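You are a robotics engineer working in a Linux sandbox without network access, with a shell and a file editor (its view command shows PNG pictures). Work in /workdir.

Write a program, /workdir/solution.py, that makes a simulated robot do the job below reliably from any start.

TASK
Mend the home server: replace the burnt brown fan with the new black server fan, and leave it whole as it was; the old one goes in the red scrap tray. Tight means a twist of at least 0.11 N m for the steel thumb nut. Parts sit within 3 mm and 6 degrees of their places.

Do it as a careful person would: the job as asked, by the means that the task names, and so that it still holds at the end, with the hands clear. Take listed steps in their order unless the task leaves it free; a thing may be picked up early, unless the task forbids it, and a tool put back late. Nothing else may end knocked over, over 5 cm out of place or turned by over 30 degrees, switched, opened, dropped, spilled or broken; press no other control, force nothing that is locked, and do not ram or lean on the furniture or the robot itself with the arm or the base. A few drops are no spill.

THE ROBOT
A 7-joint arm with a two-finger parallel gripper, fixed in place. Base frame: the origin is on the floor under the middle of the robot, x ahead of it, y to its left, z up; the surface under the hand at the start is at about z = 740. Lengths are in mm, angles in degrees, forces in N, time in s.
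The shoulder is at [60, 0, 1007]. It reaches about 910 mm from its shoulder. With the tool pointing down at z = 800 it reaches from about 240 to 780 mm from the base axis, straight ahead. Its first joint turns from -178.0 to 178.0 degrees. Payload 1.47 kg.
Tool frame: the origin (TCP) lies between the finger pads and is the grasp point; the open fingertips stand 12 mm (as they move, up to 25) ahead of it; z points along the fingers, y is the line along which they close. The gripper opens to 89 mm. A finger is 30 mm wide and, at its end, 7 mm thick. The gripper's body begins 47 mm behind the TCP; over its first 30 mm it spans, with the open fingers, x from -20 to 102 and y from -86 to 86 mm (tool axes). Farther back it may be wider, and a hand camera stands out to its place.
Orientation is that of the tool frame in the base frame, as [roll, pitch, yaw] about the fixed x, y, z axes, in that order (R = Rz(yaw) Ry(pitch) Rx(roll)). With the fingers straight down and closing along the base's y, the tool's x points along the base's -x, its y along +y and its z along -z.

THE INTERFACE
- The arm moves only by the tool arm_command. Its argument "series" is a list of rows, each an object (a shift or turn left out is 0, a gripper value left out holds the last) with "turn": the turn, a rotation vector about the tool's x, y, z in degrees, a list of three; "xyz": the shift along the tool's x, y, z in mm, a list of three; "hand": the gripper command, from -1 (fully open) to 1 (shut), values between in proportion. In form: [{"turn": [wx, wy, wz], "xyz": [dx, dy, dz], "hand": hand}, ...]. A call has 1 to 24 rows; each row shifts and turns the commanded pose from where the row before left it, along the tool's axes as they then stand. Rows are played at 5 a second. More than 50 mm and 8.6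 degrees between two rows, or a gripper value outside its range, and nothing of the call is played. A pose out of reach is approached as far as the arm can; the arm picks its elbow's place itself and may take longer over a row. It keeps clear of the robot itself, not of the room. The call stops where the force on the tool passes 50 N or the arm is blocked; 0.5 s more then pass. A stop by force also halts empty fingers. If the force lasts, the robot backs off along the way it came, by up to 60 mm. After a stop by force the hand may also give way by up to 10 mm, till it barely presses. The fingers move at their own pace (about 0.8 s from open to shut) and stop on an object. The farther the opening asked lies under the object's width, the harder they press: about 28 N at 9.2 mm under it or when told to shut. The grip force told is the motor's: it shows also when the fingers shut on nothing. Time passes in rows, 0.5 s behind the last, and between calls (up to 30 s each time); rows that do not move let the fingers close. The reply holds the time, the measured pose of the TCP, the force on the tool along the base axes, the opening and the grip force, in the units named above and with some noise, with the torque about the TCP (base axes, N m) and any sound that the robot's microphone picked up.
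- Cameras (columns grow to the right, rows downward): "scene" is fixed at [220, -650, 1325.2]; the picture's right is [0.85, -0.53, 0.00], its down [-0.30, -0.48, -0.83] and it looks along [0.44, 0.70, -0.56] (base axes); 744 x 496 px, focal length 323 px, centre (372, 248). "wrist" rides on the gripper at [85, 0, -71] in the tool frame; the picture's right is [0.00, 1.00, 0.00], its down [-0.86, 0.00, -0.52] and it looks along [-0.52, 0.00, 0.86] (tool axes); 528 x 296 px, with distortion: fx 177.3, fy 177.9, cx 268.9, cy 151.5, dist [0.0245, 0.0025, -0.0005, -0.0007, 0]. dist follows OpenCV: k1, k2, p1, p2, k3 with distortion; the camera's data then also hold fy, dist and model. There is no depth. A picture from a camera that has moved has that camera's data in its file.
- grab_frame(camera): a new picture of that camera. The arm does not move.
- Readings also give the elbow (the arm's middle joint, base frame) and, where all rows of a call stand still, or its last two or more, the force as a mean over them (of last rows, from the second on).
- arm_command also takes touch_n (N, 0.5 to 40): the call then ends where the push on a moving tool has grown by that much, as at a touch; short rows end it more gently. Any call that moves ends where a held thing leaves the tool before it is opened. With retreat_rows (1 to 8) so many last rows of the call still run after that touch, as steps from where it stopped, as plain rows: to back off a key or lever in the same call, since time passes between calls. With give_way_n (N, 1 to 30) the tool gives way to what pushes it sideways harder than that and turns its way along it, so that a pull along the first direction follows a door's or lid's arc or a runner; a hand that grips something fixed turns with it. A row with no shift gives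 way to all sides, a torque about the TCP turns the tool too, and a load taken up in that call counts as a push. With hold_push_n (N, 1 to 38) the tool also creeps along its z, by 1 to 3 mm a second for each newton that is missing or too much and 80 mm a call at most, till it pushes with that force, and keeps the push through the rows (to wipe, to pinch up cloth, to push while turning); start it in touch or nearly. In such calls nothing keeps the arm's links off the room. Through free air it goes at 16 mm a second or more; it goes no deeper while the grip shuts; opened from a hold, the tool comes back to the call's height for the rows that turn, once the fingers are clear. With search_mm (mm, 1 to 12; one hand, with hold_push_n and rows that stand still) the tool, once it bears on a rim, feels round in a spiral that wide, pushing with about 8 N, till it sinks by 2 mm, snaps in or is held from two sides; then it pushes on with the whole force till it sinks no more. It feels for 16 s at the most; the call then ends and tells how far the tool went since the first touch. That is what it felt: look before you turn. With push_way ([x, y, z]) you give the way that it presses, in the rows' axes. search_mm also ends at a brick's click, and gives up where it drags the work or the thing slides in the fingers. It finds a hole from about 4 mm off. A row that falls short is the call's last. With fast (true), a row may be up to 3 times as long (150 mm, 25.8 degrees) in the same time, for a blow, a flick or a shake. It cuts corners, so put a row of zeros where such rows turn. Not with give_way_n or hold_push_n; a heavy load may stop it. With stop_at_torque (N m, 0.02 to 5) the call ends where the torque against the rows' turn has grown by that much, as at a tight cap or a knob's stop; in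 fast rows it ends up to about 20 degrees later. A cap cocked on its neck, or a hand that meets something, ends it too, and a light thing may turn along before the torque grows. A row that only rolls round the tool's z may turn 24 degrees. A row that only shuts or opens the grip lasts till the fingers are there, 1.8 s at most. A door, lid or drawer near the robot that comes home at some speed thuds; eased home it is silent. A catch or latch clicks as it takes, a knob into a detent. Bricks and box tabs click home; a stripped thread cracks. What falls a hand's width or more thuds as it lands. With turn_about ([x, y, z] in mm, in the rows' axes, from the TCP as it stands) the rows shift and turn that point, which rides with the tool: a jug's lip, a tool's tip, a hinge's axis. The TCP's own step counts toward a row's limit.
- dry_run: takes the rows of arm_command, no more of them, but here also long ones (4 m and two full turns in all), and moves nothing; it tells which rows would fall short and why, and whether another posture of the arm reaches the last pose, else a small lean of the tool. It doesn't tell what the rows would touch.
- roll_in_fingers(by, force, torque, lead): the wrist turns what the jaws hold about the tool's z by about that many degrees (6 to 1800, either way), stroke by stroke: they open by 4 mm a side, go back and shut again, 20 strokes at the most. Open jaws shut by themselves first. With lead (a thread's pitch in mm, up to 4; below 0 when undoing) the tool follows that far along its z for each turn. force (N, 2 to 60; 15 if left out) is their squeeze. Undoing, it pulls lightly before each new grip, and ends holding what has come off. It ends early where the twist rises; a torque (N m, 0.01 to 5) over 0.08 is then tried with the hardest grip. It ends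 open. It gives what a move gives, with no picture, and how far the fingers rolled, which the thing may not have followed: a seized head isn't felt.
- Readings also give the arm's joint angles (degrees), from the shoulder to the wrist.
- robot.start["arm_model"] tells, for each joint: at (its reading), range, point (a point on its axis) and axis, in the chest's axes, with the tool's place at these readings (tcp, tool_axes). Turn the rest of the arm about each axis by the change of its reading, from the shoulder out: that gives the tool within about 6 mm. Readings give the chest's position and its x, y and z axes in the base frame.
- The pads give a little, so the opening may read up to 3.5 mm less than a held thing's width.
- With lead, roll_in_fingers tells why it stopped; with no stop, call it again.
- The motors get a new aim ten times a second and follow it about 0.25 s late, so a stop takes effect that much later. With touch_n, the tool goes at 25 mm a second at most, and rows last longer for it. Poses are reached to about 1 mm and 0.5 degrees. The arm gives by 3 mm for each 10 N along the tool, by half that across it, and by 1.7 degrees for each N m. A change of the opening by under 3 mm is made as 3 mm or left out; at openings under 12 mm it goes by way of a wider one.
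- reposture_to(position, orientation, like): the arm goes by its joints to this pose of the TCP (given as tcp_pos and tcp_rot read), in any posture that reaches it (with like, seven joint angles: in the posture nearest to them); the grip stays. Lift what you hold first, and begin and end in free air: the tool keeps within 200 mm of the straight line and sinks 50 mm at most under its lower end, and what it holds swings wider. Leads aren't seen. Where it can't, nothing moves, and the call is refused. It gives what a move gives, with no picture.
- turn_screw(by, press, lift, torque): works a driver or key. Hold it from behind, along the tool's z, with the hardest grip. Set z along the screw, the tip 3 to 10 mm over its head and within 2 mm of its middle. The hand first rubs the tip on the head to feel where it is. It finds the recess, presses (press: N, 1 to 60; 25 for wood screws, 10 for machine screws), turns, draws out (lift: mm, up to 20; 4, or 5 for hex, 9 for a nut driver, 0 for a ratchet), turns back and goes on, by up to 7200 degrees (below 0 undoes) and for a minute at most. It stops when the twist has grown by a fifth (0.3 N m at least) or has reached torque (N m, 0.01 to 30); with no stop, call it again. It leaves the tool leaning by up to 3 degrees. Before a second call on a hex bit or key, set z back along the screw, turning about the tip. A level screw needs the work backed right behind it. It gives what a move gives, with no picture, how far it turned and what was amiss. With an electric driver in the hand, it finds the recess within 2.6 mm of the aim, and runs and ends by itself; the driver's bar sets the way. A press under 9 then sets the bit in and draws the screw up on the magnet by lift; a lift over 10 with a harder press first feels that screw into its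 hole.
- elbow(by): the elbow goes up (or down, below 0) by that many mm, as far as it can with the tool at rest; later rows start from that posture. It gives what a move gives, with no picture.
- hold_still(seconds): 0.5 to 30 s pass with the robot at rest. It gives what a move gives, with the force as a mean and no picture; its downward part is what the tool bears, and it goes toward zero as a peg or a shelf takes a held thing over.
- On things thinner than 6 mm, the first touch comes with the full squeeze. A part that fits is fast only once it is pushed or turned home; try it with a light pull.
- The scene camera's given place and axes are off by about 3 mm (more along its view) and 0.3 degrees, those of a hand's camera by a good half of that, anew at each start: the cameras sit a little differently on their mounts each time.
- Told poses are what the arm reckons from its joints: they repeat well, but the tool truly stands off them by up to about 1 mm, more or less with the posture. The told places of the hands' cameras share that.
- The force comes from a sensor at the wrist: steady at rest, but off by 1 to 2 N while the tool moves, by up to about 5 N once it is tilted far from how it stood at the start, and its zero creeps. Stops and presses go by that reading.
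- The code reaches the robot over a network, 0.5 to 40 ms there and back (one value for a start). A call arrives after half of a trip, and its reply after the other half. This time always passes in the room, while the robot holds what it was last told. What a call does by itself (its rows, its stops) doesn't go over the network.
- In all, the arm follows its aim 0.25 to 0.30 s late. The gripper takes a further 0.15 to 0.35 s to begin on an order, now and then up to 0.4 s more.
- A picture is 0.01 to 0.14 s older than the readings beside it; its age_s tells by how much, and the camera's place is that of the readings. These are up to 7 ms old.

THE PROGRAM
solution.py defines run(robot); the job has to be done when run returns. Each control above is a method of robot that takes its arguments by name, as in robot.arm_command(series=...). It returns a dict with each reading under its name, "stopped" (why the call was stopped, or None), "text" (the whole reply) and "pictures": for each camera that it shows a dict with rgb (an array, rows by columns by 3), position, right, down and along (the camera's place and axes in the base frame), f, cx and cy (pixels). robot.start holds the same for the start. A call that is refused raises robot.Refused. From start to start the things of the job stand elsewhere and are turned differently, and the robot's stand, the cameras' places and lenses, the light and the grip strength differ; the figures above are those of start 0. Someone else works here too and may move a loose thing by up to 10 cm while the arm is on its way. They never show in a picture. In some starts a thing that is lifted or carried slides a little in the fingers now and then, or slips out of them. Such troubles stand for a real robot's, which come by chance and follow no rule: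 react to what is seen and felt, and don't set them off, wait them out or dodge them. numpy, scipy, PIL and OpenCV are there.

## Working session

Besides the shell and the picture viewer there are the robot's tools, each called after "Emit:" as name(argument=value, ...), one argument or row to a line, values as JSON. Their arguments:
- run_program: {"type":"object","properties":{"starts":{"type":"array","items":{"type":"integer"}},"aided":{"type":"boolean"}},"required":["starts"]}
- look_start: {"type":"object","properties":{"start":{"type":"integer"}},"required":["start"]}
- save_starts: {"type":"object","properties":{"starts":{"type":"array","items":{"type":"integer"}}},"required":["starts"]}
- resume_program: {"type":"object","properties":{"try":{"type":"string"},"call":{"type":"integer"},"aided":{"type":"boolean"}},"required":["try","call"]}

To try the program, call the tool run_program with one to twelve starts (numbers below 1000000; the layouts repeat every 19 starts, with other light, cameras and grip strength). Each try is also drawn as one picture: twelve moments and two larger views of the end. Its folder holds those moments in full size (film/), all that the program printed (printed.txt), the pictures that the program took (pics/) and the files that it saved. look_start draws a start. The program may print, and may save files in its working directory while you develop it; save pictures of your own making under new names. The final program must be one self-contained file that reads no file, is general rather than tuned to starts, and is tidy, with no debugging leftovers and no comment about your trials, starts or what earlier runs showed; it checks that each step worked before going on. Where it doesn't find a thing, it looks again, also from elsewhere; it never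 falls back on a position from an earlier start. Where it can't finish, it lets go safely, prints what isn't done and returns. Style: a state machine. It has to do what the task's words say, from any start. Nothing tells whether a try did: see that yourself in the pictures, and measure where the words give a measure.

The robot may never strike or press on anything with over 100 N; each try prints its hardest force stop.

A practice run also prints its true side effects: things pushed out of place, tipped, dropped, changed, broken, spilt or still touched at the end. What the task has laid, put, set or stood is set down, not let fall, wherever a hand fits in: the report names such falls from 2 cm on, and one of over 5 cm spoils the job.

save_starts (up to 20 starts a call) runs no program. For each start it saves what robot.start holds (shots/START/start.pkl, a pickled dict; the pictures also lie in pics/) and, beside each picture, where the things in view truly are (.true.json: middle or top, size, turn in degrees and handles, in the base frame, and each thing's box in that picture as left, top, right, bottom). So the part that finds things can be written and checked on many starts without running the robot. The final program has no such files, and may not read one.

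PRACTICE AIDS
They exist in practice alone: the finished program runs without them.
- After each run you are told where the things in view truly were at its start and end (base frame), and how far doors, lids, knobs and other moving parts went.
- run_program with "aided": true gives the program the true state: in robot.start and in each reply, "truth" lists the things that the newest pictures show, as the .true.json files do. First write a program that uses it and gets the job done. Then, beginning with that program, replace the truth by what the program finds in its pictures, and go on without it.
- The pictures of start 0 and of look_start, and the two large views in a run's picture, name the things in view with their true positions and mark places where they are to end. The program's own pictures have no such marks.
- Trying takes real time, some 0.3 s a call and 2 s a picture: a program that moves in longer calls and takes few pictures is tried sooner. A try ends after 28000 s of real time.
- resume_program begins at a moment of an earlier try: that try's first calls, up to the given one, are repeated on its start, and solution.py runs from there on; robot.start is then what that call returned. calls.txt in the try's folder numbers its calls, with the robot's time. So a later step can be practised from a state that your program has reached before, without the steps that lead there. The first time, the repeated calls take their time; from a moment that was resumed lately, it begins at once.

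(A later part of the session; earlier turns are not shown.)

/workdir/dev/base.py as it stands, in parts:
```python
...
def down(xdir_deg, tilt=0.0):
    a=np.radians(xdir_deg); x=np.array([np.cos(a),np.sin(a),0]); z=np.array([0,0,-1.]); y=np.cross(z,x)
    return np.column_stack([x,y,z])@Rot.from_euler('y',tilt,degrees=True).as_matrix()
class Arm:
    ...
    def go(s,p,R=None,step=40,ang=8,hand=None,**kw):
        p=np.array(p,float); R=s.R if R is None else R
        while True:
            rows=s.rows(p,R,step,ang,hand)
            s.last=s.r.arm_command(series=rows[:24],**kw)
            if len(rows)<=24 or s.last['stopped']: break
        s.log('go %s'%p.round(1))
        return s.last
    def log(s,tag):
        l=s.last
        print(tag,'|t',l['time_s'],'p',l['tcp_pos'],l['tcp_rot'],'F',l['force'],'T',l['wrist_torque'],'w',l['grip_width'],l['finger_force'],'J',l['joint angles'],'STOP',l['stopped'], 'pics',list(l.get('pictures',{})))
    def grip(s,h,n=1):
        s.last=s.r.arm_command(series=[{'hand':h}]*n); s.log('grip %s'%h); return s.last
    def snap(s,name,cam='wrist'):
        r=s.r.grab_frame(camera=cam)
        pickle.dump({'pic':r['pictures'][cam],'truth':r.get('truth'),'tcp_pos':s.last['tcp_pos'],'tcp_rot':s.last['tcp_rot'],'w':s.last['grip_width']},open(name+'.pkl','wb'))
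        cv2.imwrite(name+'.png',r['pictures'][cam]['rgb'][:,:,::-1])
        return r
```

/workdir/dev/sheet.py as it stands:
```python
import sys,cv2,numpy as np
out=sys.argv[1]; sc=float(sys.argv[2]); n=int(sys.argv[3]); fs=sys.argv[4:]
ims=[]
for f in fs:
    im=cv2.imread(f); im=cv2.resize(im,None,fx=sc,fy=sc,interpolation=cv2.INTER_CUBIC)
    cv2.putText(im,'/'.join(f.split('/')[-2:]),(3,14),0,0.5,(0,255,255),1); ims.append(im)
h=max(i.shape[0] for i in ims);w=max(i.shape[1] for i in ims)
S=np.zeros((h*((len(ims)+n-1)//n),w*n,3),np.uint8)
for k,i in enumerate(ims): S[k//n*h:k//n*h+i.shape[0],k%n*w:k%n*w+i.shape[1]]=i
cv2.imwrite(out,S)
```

View /tmp/a.png

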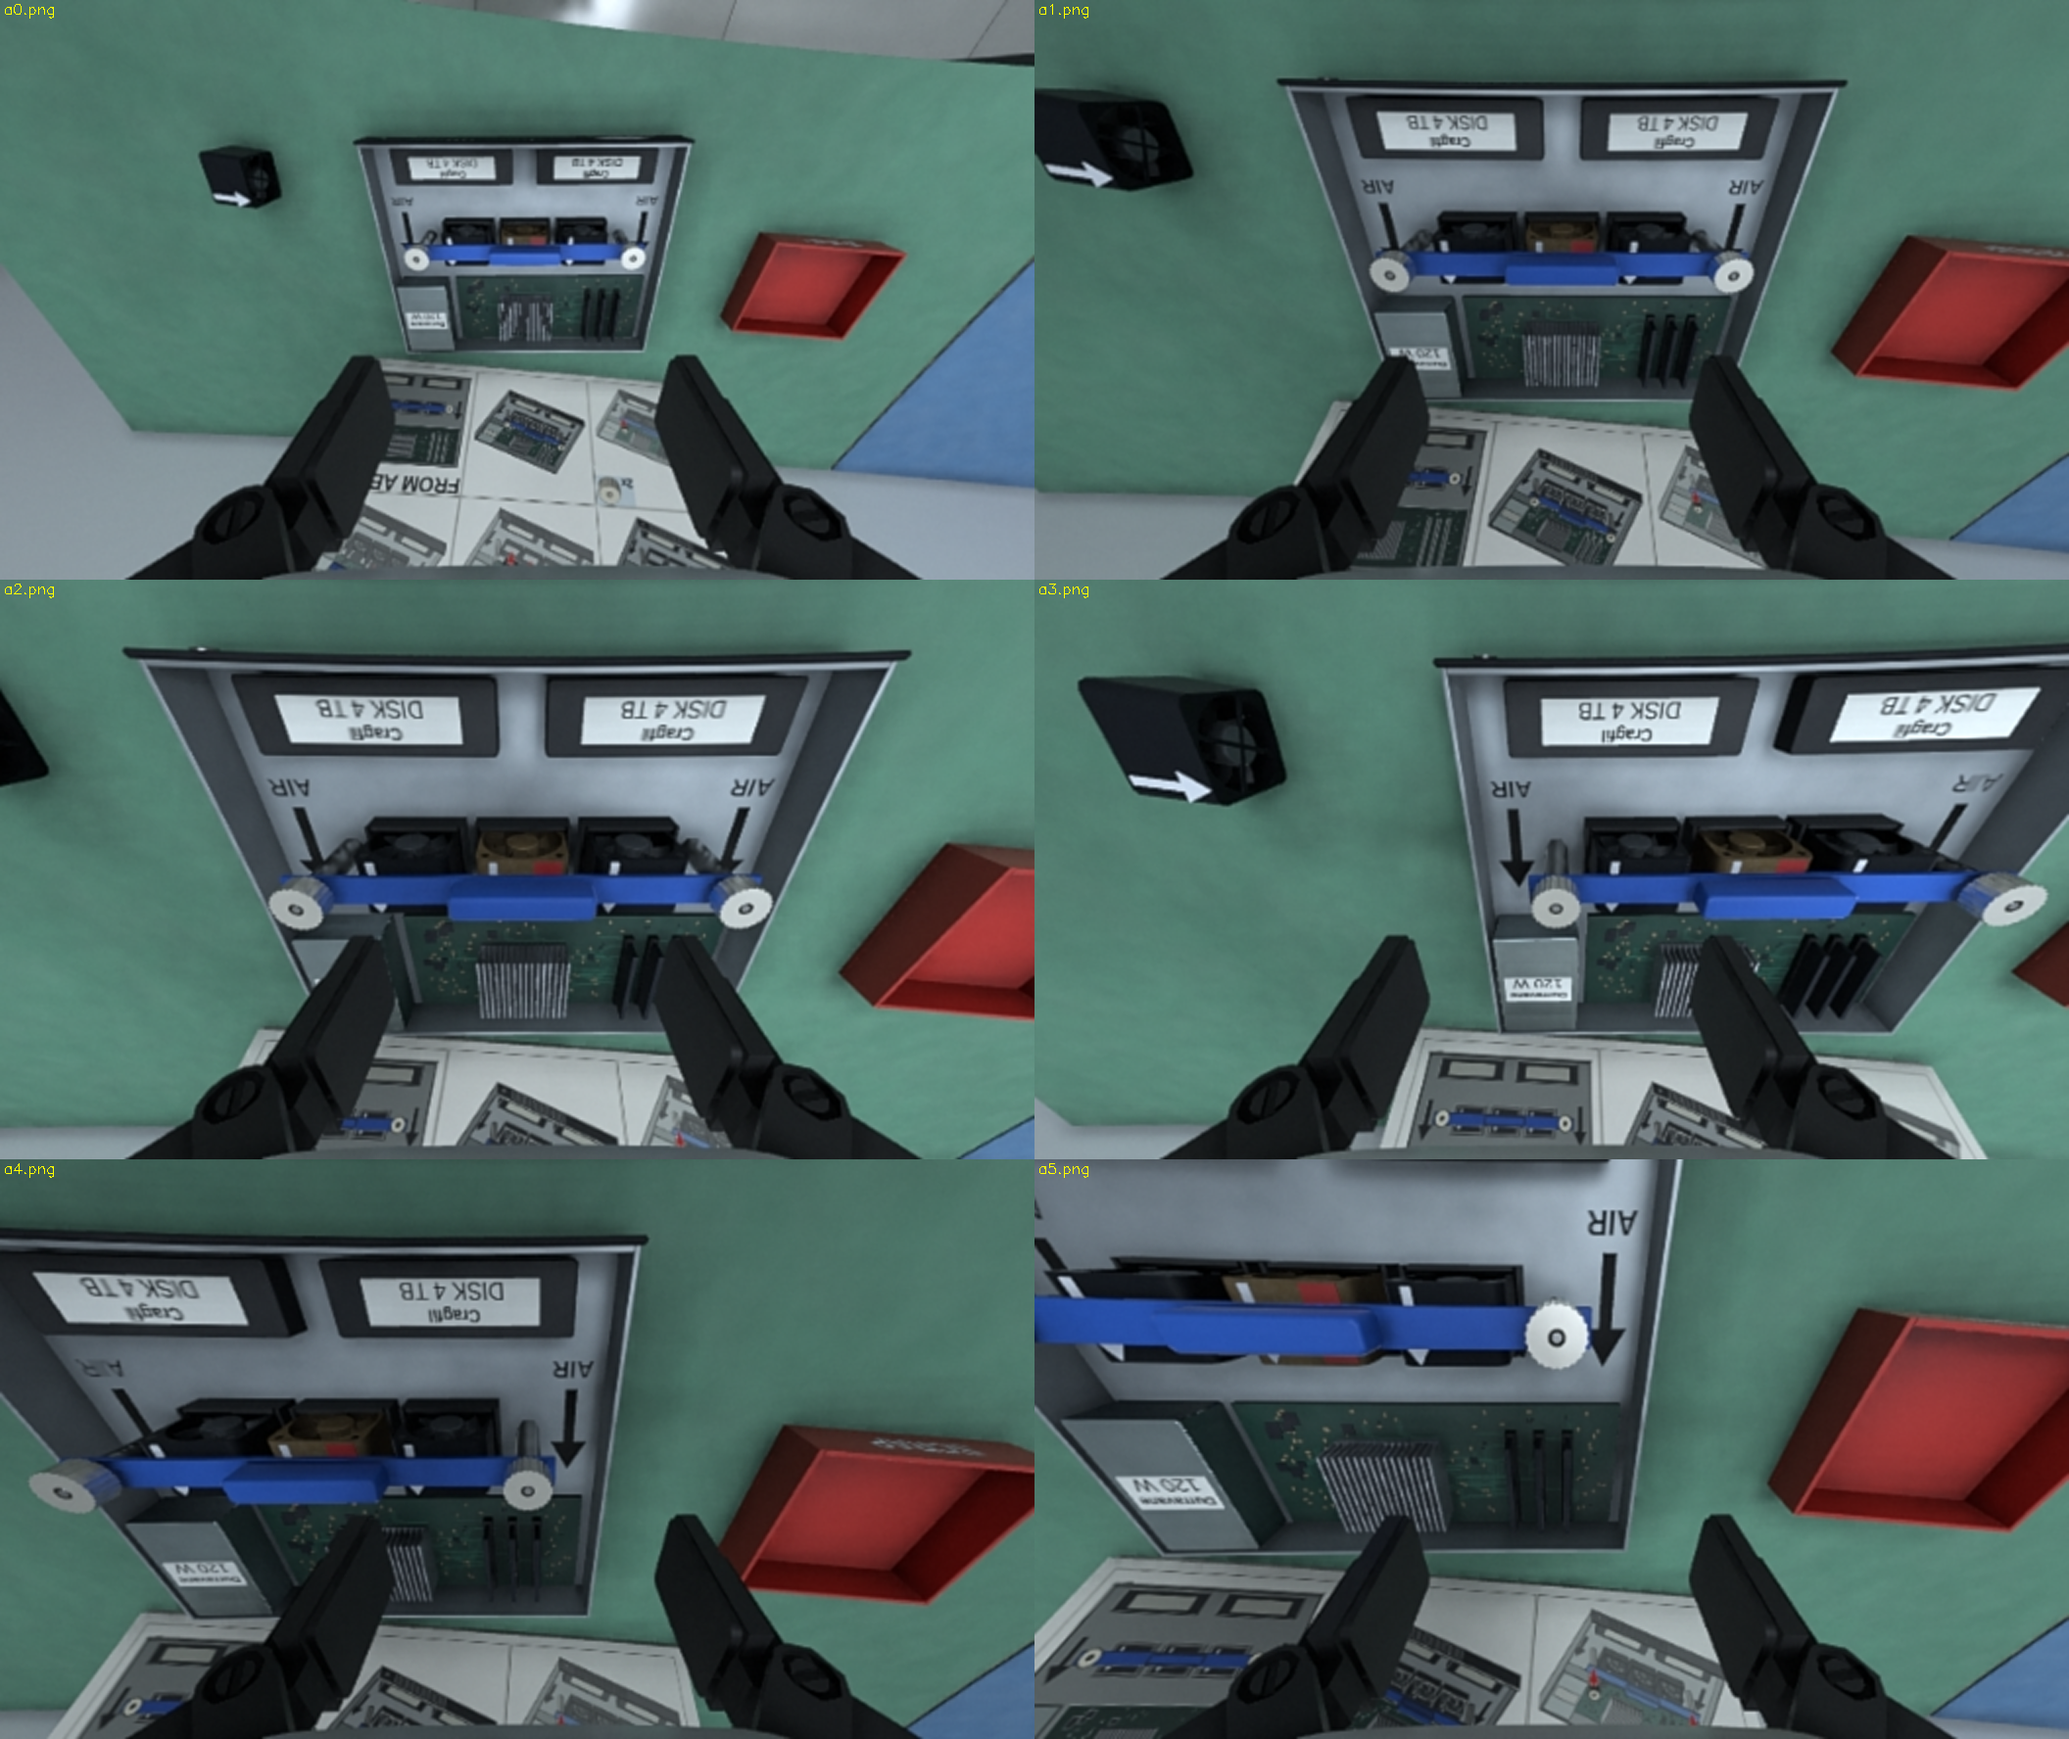

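View /tmp/l.png

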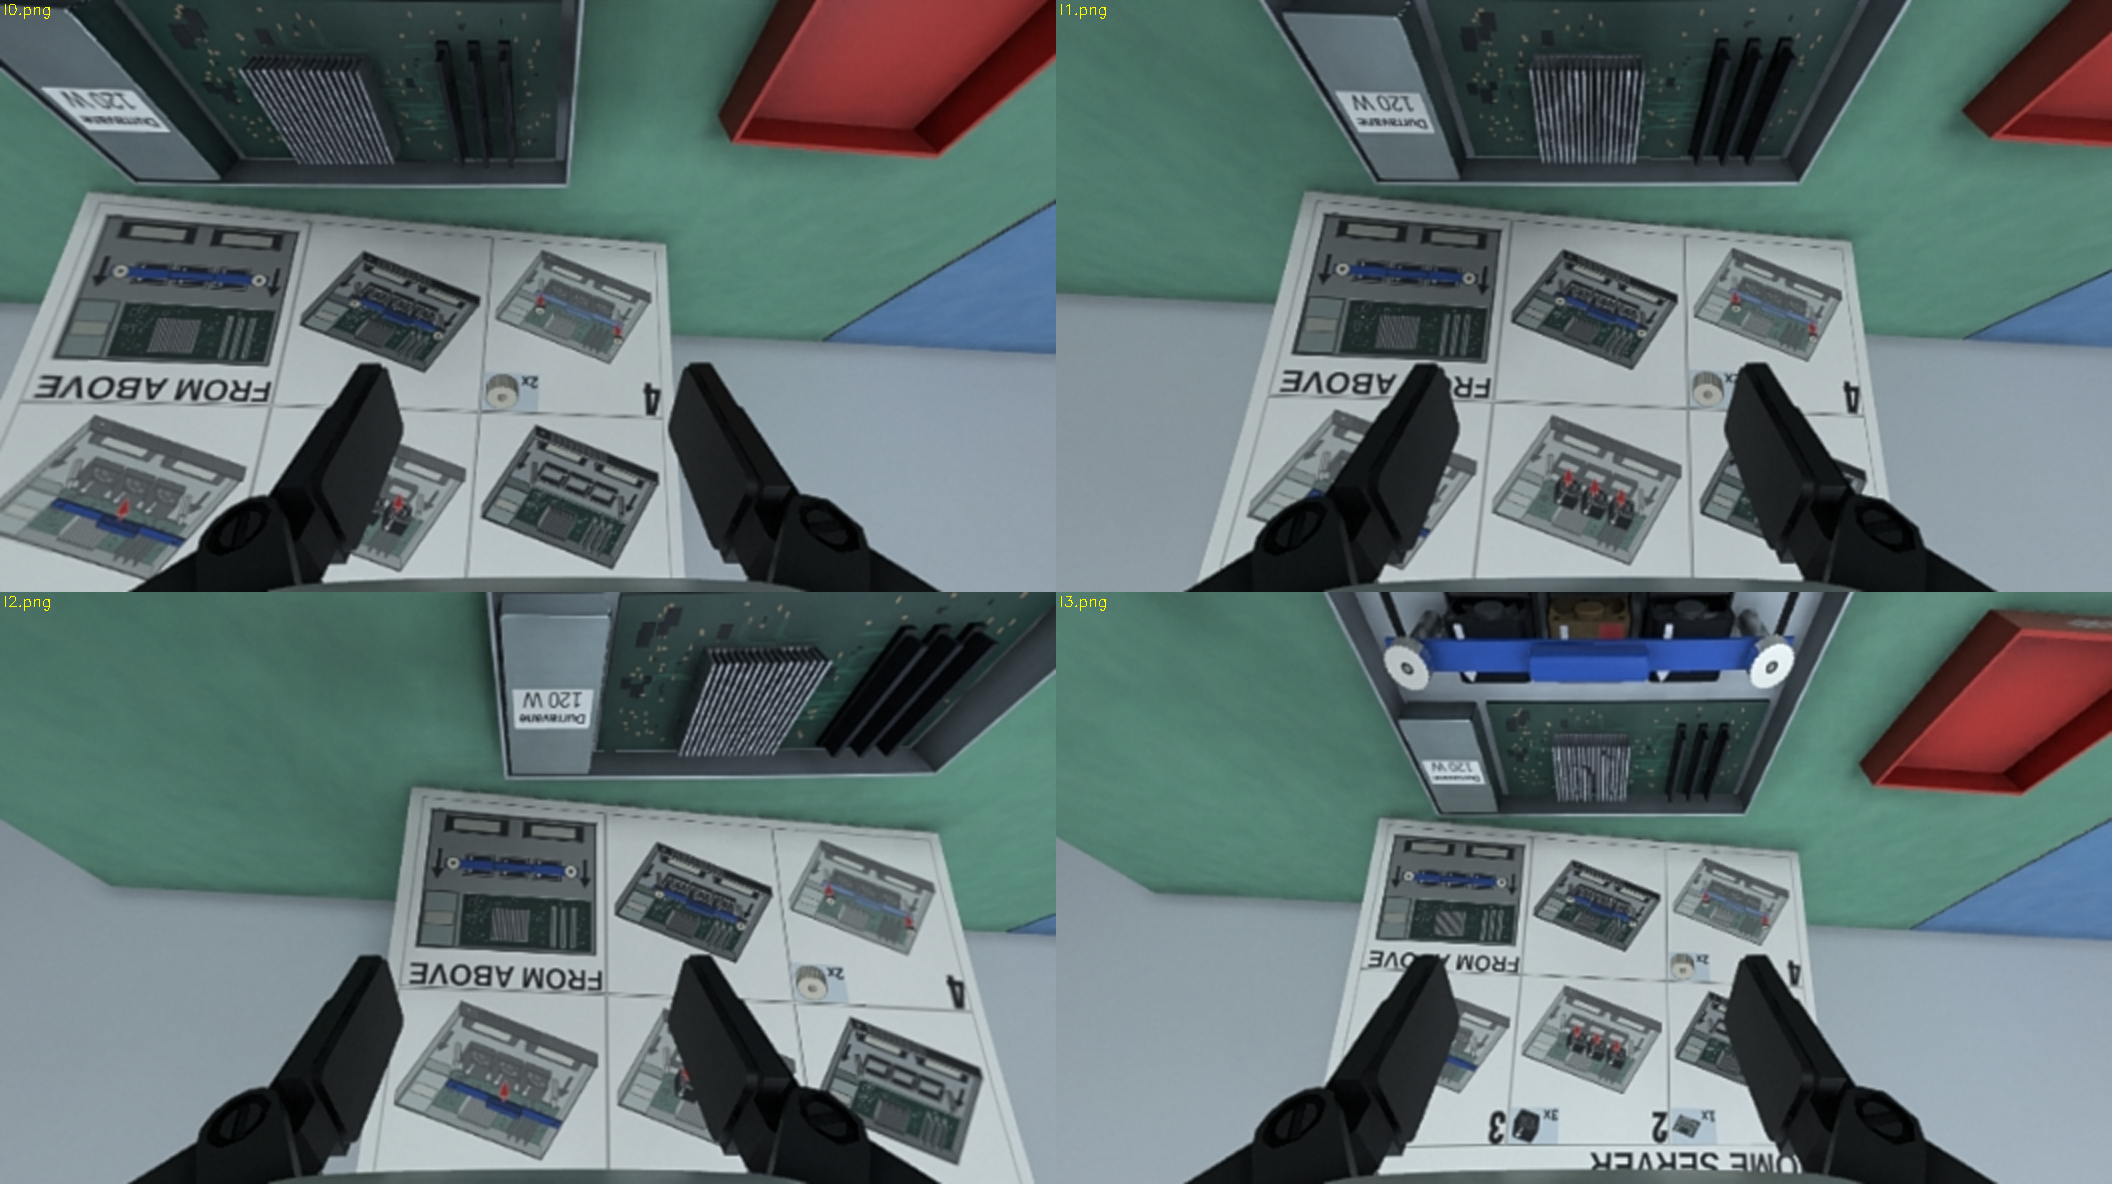

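```bash
cd /workdir && cat dev/base.py > solution.py; cat >> solution.py <<'E'
def rpy(R): return Rot.from_matrix(R).as_euler('xyz',degrees=True).tolist()
def hand(w): return float(np.clip(1-2*w/88.8,-1,1))
def run(robot):
    a=Arm(robot)
    T=robot.start['truth']
    bar=[t for t in T if t['name']=='blue fan bar'][0]
    c=np.array(bar['centre']); yaw=bar['yaw']
    u=np.array([np.cos(np.radians(yaw)),np.sin(np.radians(yaw)),0]); v=np.array([-u[1],u[0],0]); z=np.array([0,0,1.])
    R=down(yaw+180)
    az=np.degrees(np.arctan2(c[1],c[0]-60))
    a.last=robot.reposture_to(position=(c+z*170).tolist(),orientation=rpy(R),like=[az,10,0,100,0,70,az-yaw-180]); a.log('repost'); print(a.last['text'])
    a.snap('a0')
    a.go(c+z*80,R)
    for i in range(3):
        a.last=robot.hold_still(seconds=0.5); a.log('hold')
    for i in range(3):
        a.go(c+z*80,R)
    a.snap('a1')
    for i in range(2):
        a.last=robot.arm_command(series=[{'xyz':[0.3,0,0]}]); a.log('0.3')
    a.last=robot.arm_command(series=[{'xyz':[0,0,0]}]*3); a.log('0')
    a.last=robot.arm_command(series=[{'xyz':[0,0,0]}]*3); a.log('0')
    spot=c+u*200+v*40; 
    a.go(spot+z*80,R)
    for w in (88.8,60,45,36,28,20,10,0):
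        spot[2]=775
        a.go(spot,R,hand=hand(w)); a.grip(hand(w),2)
        a.snap('w%d'%w)
        spot[2]=745
        a.go(spot,R,step=1.5,touch_n=3); print(a.last['text'])
        a.last=robot.hold_still(seconds=0.5); a.log('hold')
    spot[2]=860; a.go(spot,R,hand=hand(40))
    n=c-u*90; n[2]=860; a.go(n,R); a.go(n,R); a.snap('n0')
    n[2]=830; a.go(n,R); a.go(n,R); a.snap('n1')
    n[2]=815; a.go(n,R,step=3,touch_n=5); a.go(n,R); a.snap('n2')
    a.grip(hand(14),2); a.snap('n3')
    for i in range(4):
        a.last=robot.roll_in_fingers(by=-720,lead=-1.0,force=20,torque=0.5); a.log('roll'); print(a.last['text'])
        r=a.snap('r%d'%i); print([t for t in r['truth'] if 'nut' in t['name'] or 'home' in t['name']])
        if a.last['finger_force']>3: break
E
```

```text
(no output)
```

Emit:
run_program(
  starts=[9],
  aided=true,
)

```text
start 9: the program ran to its end; ended at 278 s after 75 calls; force stops 0; side effects: fw nut0 is still touched; picture: runs/004_start9/film.png
truly, at the start (base frame, mm): open home server middle [498.0, 390.0, 770.0], turned -41.0 degrees; black server fan middle [445.0, 408.0, 765.0], turned -41.0 degrees; black server fan middle [623.0, 179.0, 760.0], turned 41.0 degrees; black server fan middle [524.0, 340.0, 765.0], turned -41.0 degrees; blue fan bar middle [484.0, 374.0, 793.0], turned -41.0 degrees; steel thumb nut middle [416.0, 433.0, 794.0], turned -41.0 degrees; steel thumb nut middle [552.0, 315.0, 794.0], turned -41.0 degrees; burnt brown fan middle [484.0, 374.0, 765.0], turned -41.0 degrees; red scrap tray top [307.0, 601.0, 744.0], turned -47.0 degrees; server leaflet middle [648.0, 564.0, 883.0], turned -48.0 degrees
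truly, at the end (base frame, mm): open home server middle [498.0, 390.0, 770.0], turned -41.0 degrees; black server fan middle [445.0, 408.0, 765.0], turned -41.0 degrees; black server fan middle [623.0, 179.0, 760.0], turned 41.0 degrees; black server fan middle [523.0, 340.0, 765.0], turned -41.0 degrees; blue fan bar middle [484.0, 374.0, 794.0], turned -41.0 degrees; steel thumb nut middle [416.0, 433.0, 804.0], turned -123.0 degrees; steel thumb nut middle [552.0, 315.0, 794.0], turned -41.0 degrees; burnt brown fan middle [484.0, 374.0, 765.0], turned -41.0 degrees; red scrap tray top [307.0, 601.0, 744.0], turned -47.0 degrees; red scrap tray middle [307.0, 601.0, 754.0], turned -47.0 degrees; server leaflet middle [648.0, 564.0, 883.0], turned -48.0 degrees
: -41.0, 'tilt': 0, 'foot_top_z': [740.0, 801.0]}, {'name': 'steel thumb nut', 'centre': [416.0, 433.0, 797.0], 'size': [20.0, 20.0, 13.0], 'yaw': -42.0, 'tilt': 0, 'foot_top_z': [791.0, 804.0]}, {'name': 'steel thumb nut', 'centre': [552.0, 315.0, 794.0], 'size': [20.0, 20.0, 13.0], 'yaw': -41.0, 'tilt': 0, 'foot_top_z': [788.0, 801.0]}]
roll |t 259.4 p [416.5, 432.4, 819.7] [-178.6, -1.0, 139.7] F [-0.4, -0.2, -0.2] T [0.03, -0.05, 0.0] w 30.7 0.0 J [21.4, 32.7, 33.1, 103.3, -20.7, 51.7, -76.0] STOP None pics []
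time_s: 259.4
tcp_pos: [416.5, 432.4, 819.7]
tcp_rot: [-178.6, -1.0, 139.7]
force: [-0.4, -0.2, -0.2]
mean force: [-0.38, -0.28, -0.16]
wrist_torque: [0.03, -0.05, 0.0]
grip_width: 30.7
finger_force: 0.0
joint angles: [21.4, 32.7, 33.1, 103.3, -20.7, 51.7, -76.0]
elbow: [231.0, 98.1, 1230.0]
chest position: [-0.0, -0.2, 1006.9]
chest axes: [[1.0, 0.0, 0.0], [0.0, 1.0, 0.0], [0.0, 0.0, 1.0]]
fingers rolled: -720.0
strokes: 6
[{'name': 'open home server', 'centre': [498.0, 390.0, 770.0], 'size': [264.0, 213.0, 61.0], 'yaw': -41.0, 'tilt': 0, 'foot_top_z': [740.0, 801.0]}, {'name': 'steel thumb nut', 'centre': [416.0, 433.0, 799.0], 'size': [20.0, 20.0, 13.0], 'yaw': -43.0, 'tilt': 0, 'foot_top_z': [792.0, 805.0]}, {'name': 'steel thumb nut', 'centre': [552.0, 315.0, 794.0], 'size': [20.0, 20.0, 13.0], 'yaw': -41.0, 'tilt': 0, 'foot_top_z': [788.0, 801.0]}]
roll |t 278.2 p [416.8, 433.5, 825.2] [178.8, -1.4, -120.0] F [-0.3, -0.4, -0.6] T [0.05, -0.04, -0.01] w 20.0 27.6 J [7.4, 40.4, 51.6, 101.4, -35.6, 58.0, -167.1] STOP it has come off its thread and is still held pics []
time_s: 278.2
tcp_pos: [416.8, 433.5, 825.2]
tcp_rot: [178.8, -1.4, -120.0]
force: [-0.3, -0.4, -0.6]
wrist_torque: [0.05, -0.04, -0.01]
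grip_width: 20.0
finger_force: 27.6
joint angles: [7.4, 40.4, 51.6, 101.4, -35.6, 58.0, -167.1]
elbow: [267.9, 69.0, 1208.9]
chest position: [-0.0, -0.2, 1006.9]
chest axes: [[1.0, 0.0, 0.0], [0.0, 1.0, 0.0], [0.0, 0.0, 1.0]]
fingers rolled: -280.0
strokes: 3
stopped: it has come off its thread and is still held
[{'name': 'open home server', 'centre': [498.0, 390.0, 770.0], 'size': [264.0, 213.0, 61.0], 'yaw': -41.0, 'tilt': 0, 'foot_top_z': [740.0, 801.0]}, {'name': 'steel thumb nut', 'centre': [416.0, 433.0, 804.0], 'size': [20.0, 20.0, 13.0], 'yaw': -123.0, 'tilt': 4, 'foot_top_z': [797.0, 812.0]}, {'name': 'steel thumb nut', 'centre': [552.0, 315.0, 794.0], 'size': [20.0, 20.0, 13.0], 'yaw': -41.0, 'tilt': 0, 'foot_top_z': [788.0, 801.0]}]
```

```bash
cd /workdir/runs/004_start9 && grep -E '\|t|stopped|rolled|strokes|sound|thumb' printed.txt | sed -e 's/pics \[\]//' -e "s/{'name': 'open home.*\[740.0, 801.0\]}, //" | cut -c1-230; python3 ../../dev/sheet.py /tmp/a.png 1.3 3 a0.png a1.png w88.png w36.png w20.png w0.png n0.png n1.png n2.png n3.png r0.png r3.png
```

```text
repost |t 1.6 p [484.3, 374.7, 963.2] [-179.7, -0.2, 138.7] F [0.0, 0.0, 0.4] T [0.01, -0.01, 0.0] w 88.8 0.0 J [40.1, 18.9, 1.5, 93.1, -0.4, 68.2, -97.0] STOP None 
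go [484. 374. 873.] |t 2.9 p [484.1, 373.5, 873.0] [179.8, 0.4, 139.4] F [0.0, 0.0, 0.3] T [-0.01, 0.01, 0.0] w 88.8 0.0 J [39.6, 23.4, 2.1, 102.2, -1.5, 54.3, -97.0] STOP None 
hold |t 3.9 p [483.9, 373.3, 873.0] [179.8, 0.3, 139.4] F [0.1, 0.1, 0.1] T [-0.01, 0.02, 0.0] w 88.8 0.1 J [39.6, 23.3, 2.1, 102.2, -1.4, 54.3, -97.0] STOP None 
hold |t 5.0 p [483.9, 373.3, 872.9] [179.8, 0.3, 139.4] F [0.1, 0.0, 0.0] T [0.01, 0.02, 0.0] w 88.8 0.0 J [39.6, 23.3, 2.1, 102.2, -1.4, 54.3, -97.0] STOP None 
hold |t 6.0 p [483.9, 373.3, 872.9] [179.8, 0.3, 139.4] F [-0.1, 0.0, 0.1] T [0.0, -0.01, 0.01] w 88.8 0.0 J [39.6, 23.3, 2.1, 102.2, -1.4, 54.3, -97.0] STOP None 
go [484. 374. 873.] |t 6.8 p [484.6, 374.3, 873.0] [179.8, -0.2, 138.9] F [-0.1, 0.1, 0.1] T [-0.01, 0.0, 0.0] w 88.8 0.1 J [39.4, 23.6, 2.2, 101.8, -0.9, 54.5, -97.0] STOP None 
go [484. 374. 873.] |t 7.5 p [483.9, 373.7, 872.7] [179.8, -0.2, 138.9] F [0.0, 0.1, 0.0] T [-0.02, 0.01, 0.0] w 88.8 0.1 J [39.4, 23.4, 2.2, 102.1, -0.9, 54.4, -97.0] STOP None 
go [484. 374. 873.] |t 8.3 p [484.0, 374.2, 873.3] [-179.7, 0.4, 138.9] F [0.0, 0.2, 0.1] T [-0.02, 0.0, 0.0] w 88.8 0.1 J [39.8, 23.7, 2.1, 101.4, -1.5, 55.1, -96.4] STOP None 
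0.3 |t 9.2 p [483.8, 374.2, 873.0] [-179.7, 0.3, 138.9] F [0.0, 0.1, 0.1] T [-0.02, 0.0, 0.0] w 88.8 0.1 J [39.8, 23.8, 2.1, 101.4, -1.5, 55.2, -96.4] STOP None 
0.3 |t 9.9 p [483.8, 374.2, 873.1] [-179.7, 0.3, 138.9] F [0.0, 0.1, 0.1] T [-0.02, 0.01, 0.0] w 88.8 0.1 J [39.8, 23.7, 2.1, 101.4, -1.5, 55.2, -96.4] STOP None 
0 |t 11.1 p [483.8, 374.2, 873.1] [-179.7, 0.3, 138.9] F [0.0, 0.1, 0.1] T [-0.01, 0.01, 0.0] w 88.8 0.0 J [39.8, 23.7, 2.1, 101.4, -1.5, 55.2, -96.4] STOP None 
0 |t 12.3 p [483.8, 374.2, 873.1] [-179.7, 0.3, 138.9] F [0.0, 0.0, 0.1] T [-0.01, 0.01, -0.01] w 88.8 0.1 J [39.8, 23.7, 2.1, 101.4, -1.5, 55.2, -96.4] STOP None 
go [661.2 273.  873. ] |t 14.2 p [661.1, 273.6, 873.1] [-179.9, 0.1, 139.3] F [0.1, 0.1, 0.2] T [-0.03, 0.01, 0.0] w 88.8 0.1 J [24.4, 43.3, 0.3, 70.0, -0.4, 66.7, -114.6] STOP None 
go [661.2 273.  775. ] |t 15.5 p [661.0, 273.6, 774.5] [180.0, -0.1, 138.9] F [0.0, 0.1, 0.1] T [-0.03, 0.01, 0.0] w 88.8 0.1 J [25.0, 50.4, -0.9, 74.5, 1.0, 55.2, -114.9] STOP None 
grip -1.0 |t 16.5 p [661.2, 273.7, 775.2] [179.9, -0.1, 138.9] F [-0.1, 0.1, 0.3] T [-0.01, 0.0, 0.0] w 88.8 0.1 J [25.1, 50.3, -0.9, 74.5, 1.0, 55.2, -114.9] STOP None 
go [661.2 273.  745. ] |t 20.7 p [661.0, 273.7, 752.2] [180.0, -0.1, 138.9] F [0.2, 0.2, 0.5] T [-0.02, 0.02, 0.0] w 88.8 0.0 J [24.9, 52.6, -0.7, 74.5, 0.8, 53.0, -114.8] STOP stopped in row 18: the force on the tool changed by a
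stopped in row 18: the force on the tool changed by as much as was asked; the commanded pose now lies on the row's line, as far along as the tool got
hold |t 21.7 p [661.0, 273.7, 752.3] [180.0, -0.1, 138.9] F [0.0, 0.1, 0.5] T [-0.01, 0.01, 0.0] w 88.8 0.1 J [24.9, 52.5, -0.7, 74.5, 0.8, 53.0, -114.8] STOP None 
go [661.2 273.  775. ] |t 23.0 p [661.5, 273.2, 774.6] [180.0, -0.1, 138.9] F [-0.1, 0.0, 0.1] T [0.0, -0.01, 0.0] w 60.0 0.2 J [24.7, 50.4, -0.5, 74.4, 0.6, 55.2, -114.8] STOP None 
grip -0.3513513513513513 |t 24.0 p [661.5, 273.1, 774.6] [180.0, -0.1, 138.9] F [-0.1, 0.1, 0.1] T [-0.01, 0.0, -0.01] w 60.0 0.0 J [24.7, 50.4, -0.5, 74.4, 0.6, 55.2, -114.8] STOP None 
go [661.2 273.  745. ] |t 27.0 p [661.7, 273.1, 761.2] [180.0, -0.1, 138.9] F [-0.1, 0.1, 0.9] T [-0.02, 0.01, 0.0] w 60.0 0.2 J [24.6, 51.8, -0.3, 74.3, 0.4, 54.0, -114.7] STOP stopped in row 12: the force on the tool changed by 
stopped in row 12: the force on the tool changed by as much as was asked; the commanded pose now lies on the row's line, as far along as the tool got
hold |t 28.1 p [661.7, 273.1, 761.2] [180.0, -0.1, 138.9] F [-0.2, 0.1, 0.6] T [-0.02, 0.0, 0.0] w 60.0 0.2 J [24.6, 51.7, -0.3, 74.4, 0.4, 53.9, -114.7] STOP None 
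go [661.2 273.  775. ] |t 29.4 p [660.8, 273.4, 774.7] [180.0, -0.1, 138.9] F [0.0, 0.0, 0.1] T [-0.01, 0.01, 0.0] w 44.8 0.1 J [24.6, 50.3, -0.2, 74.7, 0.3, 55.1, -114.6] STOP None 
grip -0.013513513513513598 |t 30.3 p [660.7, 273.3, 774.5] [180.0, -0.1, 138.9] F [0.1, 0.1, 0.1] T [-0.02, 0.01, 0.0] w 44.8 0.0 J [24.6, 50.3, -0.2, 74.7, 0.3, 55.1, -114.6] STOP None 
go [661.2 273.  745. ] |t 33.1 p [661.6, 272.8, 763.5] [180.0, -0.1, 138.9] F [-0.3, 0.1, 0.6] T [-0.04, -0.01, 0.0] w 45.1 0.2 J [24.4, 51.4, -0.1, 74.5, 0.1, 54.1, -114.6] STOP stopped in row 11: the force on the tool changed by
stopped in row 11: the force on the tool changed by as much as was asked; the commanded pose now lies on the row's line, as far along as the tool got
hold |t 34.1 p [661.7, 272.7, 763.5] [180.0, -0.1, 138.9] F [-0.1, 0.1, 0.2] T [-0.02, 0.0, 0.0] w 44.8 0.1 J [24.4, 51.4, -0.1, 74.5, 0.2, 54.1, -114.6] STOP None 
go [661.2 273.  775. ] |t 35.4 p [660.3, 273.1, 775.4] [180.0, -0.1, 139.4] F [0.0, 0.1, 0.4] T [-0.01, 0.01, 0.01] w 36.0 0.1 J [24.3, 50.1, 0.1, 74.9, 0.0, 55.1, -114.9] STOP None 
grip 0.18918918918918914 |t 36.4 p [660.1, 273.0, 775.0] [180.0, -0.1, 139.4] F [0.0, 0.1, 0.1] T [-0.01, 0.01, 0.0] w 36.0 0.1 J [24.3, 50.1, 0.1, 74.9, 0.0, 55.1, -114.9] STOP None 
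go [661.2 273.  745. ] |t 39.1 p [661.0, 272.9, 764.5] [179.9, 0.1, 139.1] F [-0.3, 0.1, 0.7] T [-0.04, 0.02, 0.01] w 36.0 0.2 J [24.4, 51.1, 0.1, 74.9, -0.2, 53.9, -114.5] STOP stopped in row 10: the force on the tool changed by 
stopped in row 10: the force on the tool changed by as much as was asked; the commanded pose now lies on the row's line, as far along as the tool got
hold |t 40.1 p [661.0, 273.0, 764.5] [179.9, 0.1, 139.1] F [-0.1, 0.2, 0.4] T [-0.04, 0.0, 0.01] w 36.0 0.1 J [24.4, 51.1, 0.1, 74.9, -0.2, 53.8, -114.5] STOP None 
go [661.2 273.  775. ] |t 41.4 p [660.5, 272.6, 775.3] [179.9, 0.2, 139.1] F [0.0, 0.0, 0.0] T [0.0, 0.0, 0.0] w 28.0 0.0 J [24.3, 50.0, 0.2, 75.1, -0.3, 54.8, -114.5] STOP None 
grip 0.36936936936936937 |t 42.4 p [660.4, 272.6, 775.0] [179.9, 0.1, 139.1] F [0.0, 0.0, 0.0] T [0.0, 0.0, 0.0] w 28.0 0.2 J [24.3, 50.0, 0.2, 75.1, -0.3, 54.8, -114.5] STOP None 
go [661.2 273.  745. ] |t 44.9 p [660.8, 272.9, 765.1] [-180.0, 0.1, 139.1] F [-0.2, 0.1, 0.5] T [-0.04, 0.03, 0.0] w 28.0 0.1 J [24.2, 51.1, 0.3, 74.9, -0.4, 53.9, -114.4] STOP stopped in row 9: the force on the tool changed by a
stopped in row 9: the force on the tool changed by as much as was asked; the commanded pose now lies on the row's line, as far along as the tool got
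hold |t 45.9 p [660.9, 272.9, 765.1] [179.9, 0.1, 139.1] F [0.1, 0.1, 0.2] T [-0.03, 0.03, 0.0] w 28.0 0.0 J [24.2, 51.0, 0.3, 75.0, -0.4, 53.8, -114.4] STOP None 
go [661.2 273.  775. ] |t 47.2 p [661.0, 273.0, 774.8] [179.9, 0.1, 139.1] F [0.0, 0.1, -0.1] T [-0.01, 0.0, 0.0] w 20.0 0.1 J [24.2, 50.1, 0.4, 74.9, -0.5, 54.8, -114.4] STOP None 
grip 0.5495495495495495 |t 48.2 p [661.0, 273.0, 774.8] [179.9, 0.1, 139.1] F [0.0, 0.0, -0.1] T [-0.01, 0.0, 0.0] w 20.0 0.1 J [24.2, 50.1, 0.4, 74.9, -0.5, 54.8, -114.4] STOP None 
go [661.2 273.  745. ] |t 50.6 p [661.7, 273.5, 765.2] [-179.6, 0.1, 138.6] F [-0.2, -0.1, 0.6] T [-0.01, 0.01, 0.01] w 20.0 0.0 J [24.3, 51.6, 0.3, 73.8, -0.7, 54.9, -113.7] STOP stopped in row 9: the force on the tool changed by
stopped in row 9: the force on the tool changed by as much as was asked; the commanded pose now lies on the row's line, as far along as the tool got
hold |t 51.7 p [661.2, 272.6, 765.4] [-179.6, 0.2, 138.6] F [0.1, 0.1, 0.0] T [-0.01, 0.02, 0.0] w 20.0 0.0 J [24.3, 51.4, 0.3, 74.2, -0.7, 54.7, -113.7] STOP None 
go [661.2 273.  775. ] |t 53.0 p [661.0, 273.0, 775.1] [179.9, -0.3, 139.1] F [-0.1, 0.2, -0.1] T [-0.04, 0.0, 0.0] w 9.9 0.2 J [23.7, 50.3, 0.9, 74.6, -0.4, 55.2, -114.6] STOP None 
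grip 0.7747747747747747 |t 54.0 p [661.0, 273.1, 775.1] [179.9, -0.3, 139.1] F [-0.1, 0.2, -0.1] T [-0.03, -0.01, 0.0] w 9.9 0.1 J [23.7, 50.3, 0.9, 74.6, -0.4, 55.2, -114.6] STOP None 
go [661.2 273.  745. ] |t 56.4 p [661.0, 273.1, 764.9] [179.9, -0.3, 139.1] F [-0.3, 0.0, 0.6] T [-0.03, -0.01, 0.0] w 9.9 0.0 J [23.7, 51.3, 1.0, 74.5, -0.5, 54.3, -114.5] STOP stopped in row 9: the force on the tool changed by a
stopped in row 9: the force on the tool changed by as much as was asked; the commanded pose now lies on the row's line, as far along as the tool got
hold |t 57.4 p [661.0, 273.2, 764.9] [179.9, -0.3, 139.1] F [0.0, 0.0, 0.2] T [-0.01, 0.0, 0.0] w 9.9 0.1 J [23.7, 51.2, 1.0, 74.5, -0.5, 54.3, -114.5] STOP None 
go [661.2 273.  775. ] |t 58.7 p [661.4, 272.7, 775.1] [179.9, 0.2, 139.1] F [-0.1, 0.2, -0.2] T [-0.03, 0.0, 0.0] w 0.0 22.1 J [23.9, 50.1, 0.8, 74.9, -0.9, 54.8, -114.2] STOP None 
grip 1.0 |t 59.7 p [661.3, 272.8, 775.1] [179.9, 0.2, 139.1] F [-0.1, 0.3, -0.1] T [-0.05, -0.01, 0.0] w 0.0 21.9 J [23.9, 50.1, 0.8, 74.9, -0.9, 54.8, -114.2] STOP None 
go [661.2 273.  745. ] |t 62.4 p [661.6, 273.4, 764.5] [179.9, 0.1, 139.1] F [-0.2, 0.0, 0.7] T [-0.02, 0.01, 0.01] w 0.0 21.9 J [23.8, 51.3, 0.9, 74.7, -1.0, 53.9, -114.1] STOP stopped in row 10: the force on the tool changed by 
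stopped in row 10: the force on the tool changed by as much as was asked; the commanded pose now lies on the row's line, as far along as the tool got
hold |t 63.4 p [661.6, 273.4, 764.5] [179.9, 0.2, 139.1] F [-0.1, 0.2, 0.2] T [-0.03, -0.01, 0.0] w 0.0 21.7 J [23.8, 51.2, 0.9, 74.7, -1.0, 53.9, -114.1] STOP None 
go [661.2 273.  860. ] |t 64.7 p [661.0, 272.9, 860.6] [179.9, -0.1, 139.1] F [0.0, -0.3, 0.3] T [0.04, 0.0, -0.01] w 40.0 0.0 J [23.1, 43.9, 1.9, 71.2, -1.3, 64.9, -114.0] STOP None 
go [416.1 433.  860. ] |t 67.6 p [417.9, 432.8, 859.7] [-180.0, -0.1, 139.1] F [-0.1, -0.1, -0.1] T [0.02, -0.01, 0.0] w 40.0 0.0 J [44.1, 24.1, 7.1, 103.6, -3.5, 52.6, -86.4] STOP None 
go [416.1 433.  860. ] |t 68.4 p [415.7, 433.3, 859.5] [-180.0, -0.1, 139.1] F [0.0, -0.1, 0.0] T [0.02, 0.0, 0.0] w 40.0 0.1 J [44.2, 23.9, 7.2, 103.9, -3.5, 52.4, -86.2] STOP None 
go [416.1 433.  830. ] |t 70.0 p [415.3, 433.1, 829.7] [180.0, -0.1, 138.6] F [0.1, -0.1, 0.2] T [0.01, 0.01, 0.0] w 40.0 0.1 J [44.3, 26.5, 7.1, 105.4, -4.1, 48.4, -85.2] STOP None 
go [416.1 433.  830. ] |t 70.8 p [416.5, 433.8, 830.6] [-180.0, 0.4, 139.1] F [-0.1, 0.1, 0.0] T [-0.01, -0.01, 0.0] w 40.0 0.1 J [44.5, 26.6, 7.0, 105.0, -4.7, 48.7, -85.3] STOP None 
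go [416.1 433.  815. ] |t 72.6 p [415.9, 433.0, 814.8] [180.0, -0.1, 139.1] F [-0.2, -0.1, 0.1] T [0.01, -0.03, 0.0] w 40.0 0.1 J [44.1, 28.0, 7.2, 105.7, -4.5, 46.6, -85.6] STOP None 
go [416.1 433.  815. ] |t 73.4 p [415.7, 433.0, 814.7] [180.0, -0.1, 139.1] F [-0.2, -0.1, 0.1] T [0.01, -0.04, 0.01] w 40.0 0.2 J [44.1, 28.0, 7.2, 105.8, -4.5, 46.5, -85.6] STOP None 
grip 0.6846846846846847 |t 75.7 p [415.5, 432.8, 814.7] [-179.8, -0.1, 138.9] F [-1.9, -2.3, 1.1] T [0.01, 0.0, 0.01] w 20.0 16.3 J [44.1, 28.1, 7.2, 105.6, -4.5, 46.8, -85.4] STOP None 
roll |t 135.7 p [416.4, 432.0, 816.1] [-179.7, -0.1, 139.0] F [-0.1, -0.1, -0.2] T [0.02, -0.01, 0.0] w 30.7 0.2 J [28.0, 30.3, 25.3, 105.2, -16.6, 48.5, -77.6] STOP None 
fingers rolled: -720.0
strokes: 6
[{'name': 'steel thumb nut', 'centre': [416.0, 433.0, 796.0], 'size': [20.0, 20.0, 13.0], 'yaw': -41.0, 'tilt': 0, 'foot_top_z': [789.0, 802.0]}, {'name': 'steel thumb nut', 'centre': [552.0, 315.0, 794.0], 'size': [20.0, 20.0, 13
roll |t 197.9 p [416.2, 432.5, 818.1] [-179.3, -0.7, 139.1] F [-0.3, -0.3, 0.0] T [0.04, -0.04, 0.0] w 30.7 0.1 J [23.0, 31.8, 31.1, 104.4, -19.8, 50.1, -75.7] STOP None 
fingers rolled: -720.0
strokes: 6
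[{'name': 'steel thumb nut', 'centre': [416.0, 433.0, 797.0], 'size': [20.0, 20.0, 13.0], 'yaw': -42.0, 'tilt': 0, 'foot_top_z': [791.0, 804.0]}, {'name': 'steel thumb nut', 'centre': [552.0, 315.0, 794.0], 'size': [20.0, 20.0, 13
roll |t 259.4 p [416.5, 432.4, 819.7] [-178.6, -1.0, 139.7] F [-0.4, -0.2, -0.2] T [0.03, -0.05, 0.0] w 30.7 0.0 J [21.4, 32.7, 33.1, 103.3, -20.7, 51.7, -76.0] STOP None 
fingers rolled: -720.0
strokes: 6
[{'name': 'steel thumb nut', 'centre': [416.0, 433.0, 799.0], 'size': [20.0, 20.0, 13.0], 'yaw': -43.0, 'tilt': 0, 'foot_top_z': [792.0, 805.0]}, {'name': 'steel thumb nut', 'centre': [552.0, 315.0, 794.0], 'size': [20.0, 20.0, 13
roll |t 278.2 p [416.8, 433.5, 825.2] [178.8, -1.4, -120.0] F [-0.3, -0.4, -0.6] T [0.05, -0.04, -0.01] w 20.0 27.6 J [7.4, 40.4, 51.6, 101.4, -35.6, 58.0, -167.1] STOP it has come off its thread and is still held 
fingers rolled: -280.0
strokes: 3
stopped: it has come off its thread and is still held
[{'name': 'steel thumb nut', 'centre': [416.0, 433.0, 804.0], 'size': [20.0, 20.0, 13.0], 'yaw': -123.0, 'tilt': 4, 'foot_top_z': [797.0, 812.0]}, {'name': 'steel thumb nut', 'centre': [552.0, 315.0, 794.0], 'size': [20.0, 20.0, 1
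```

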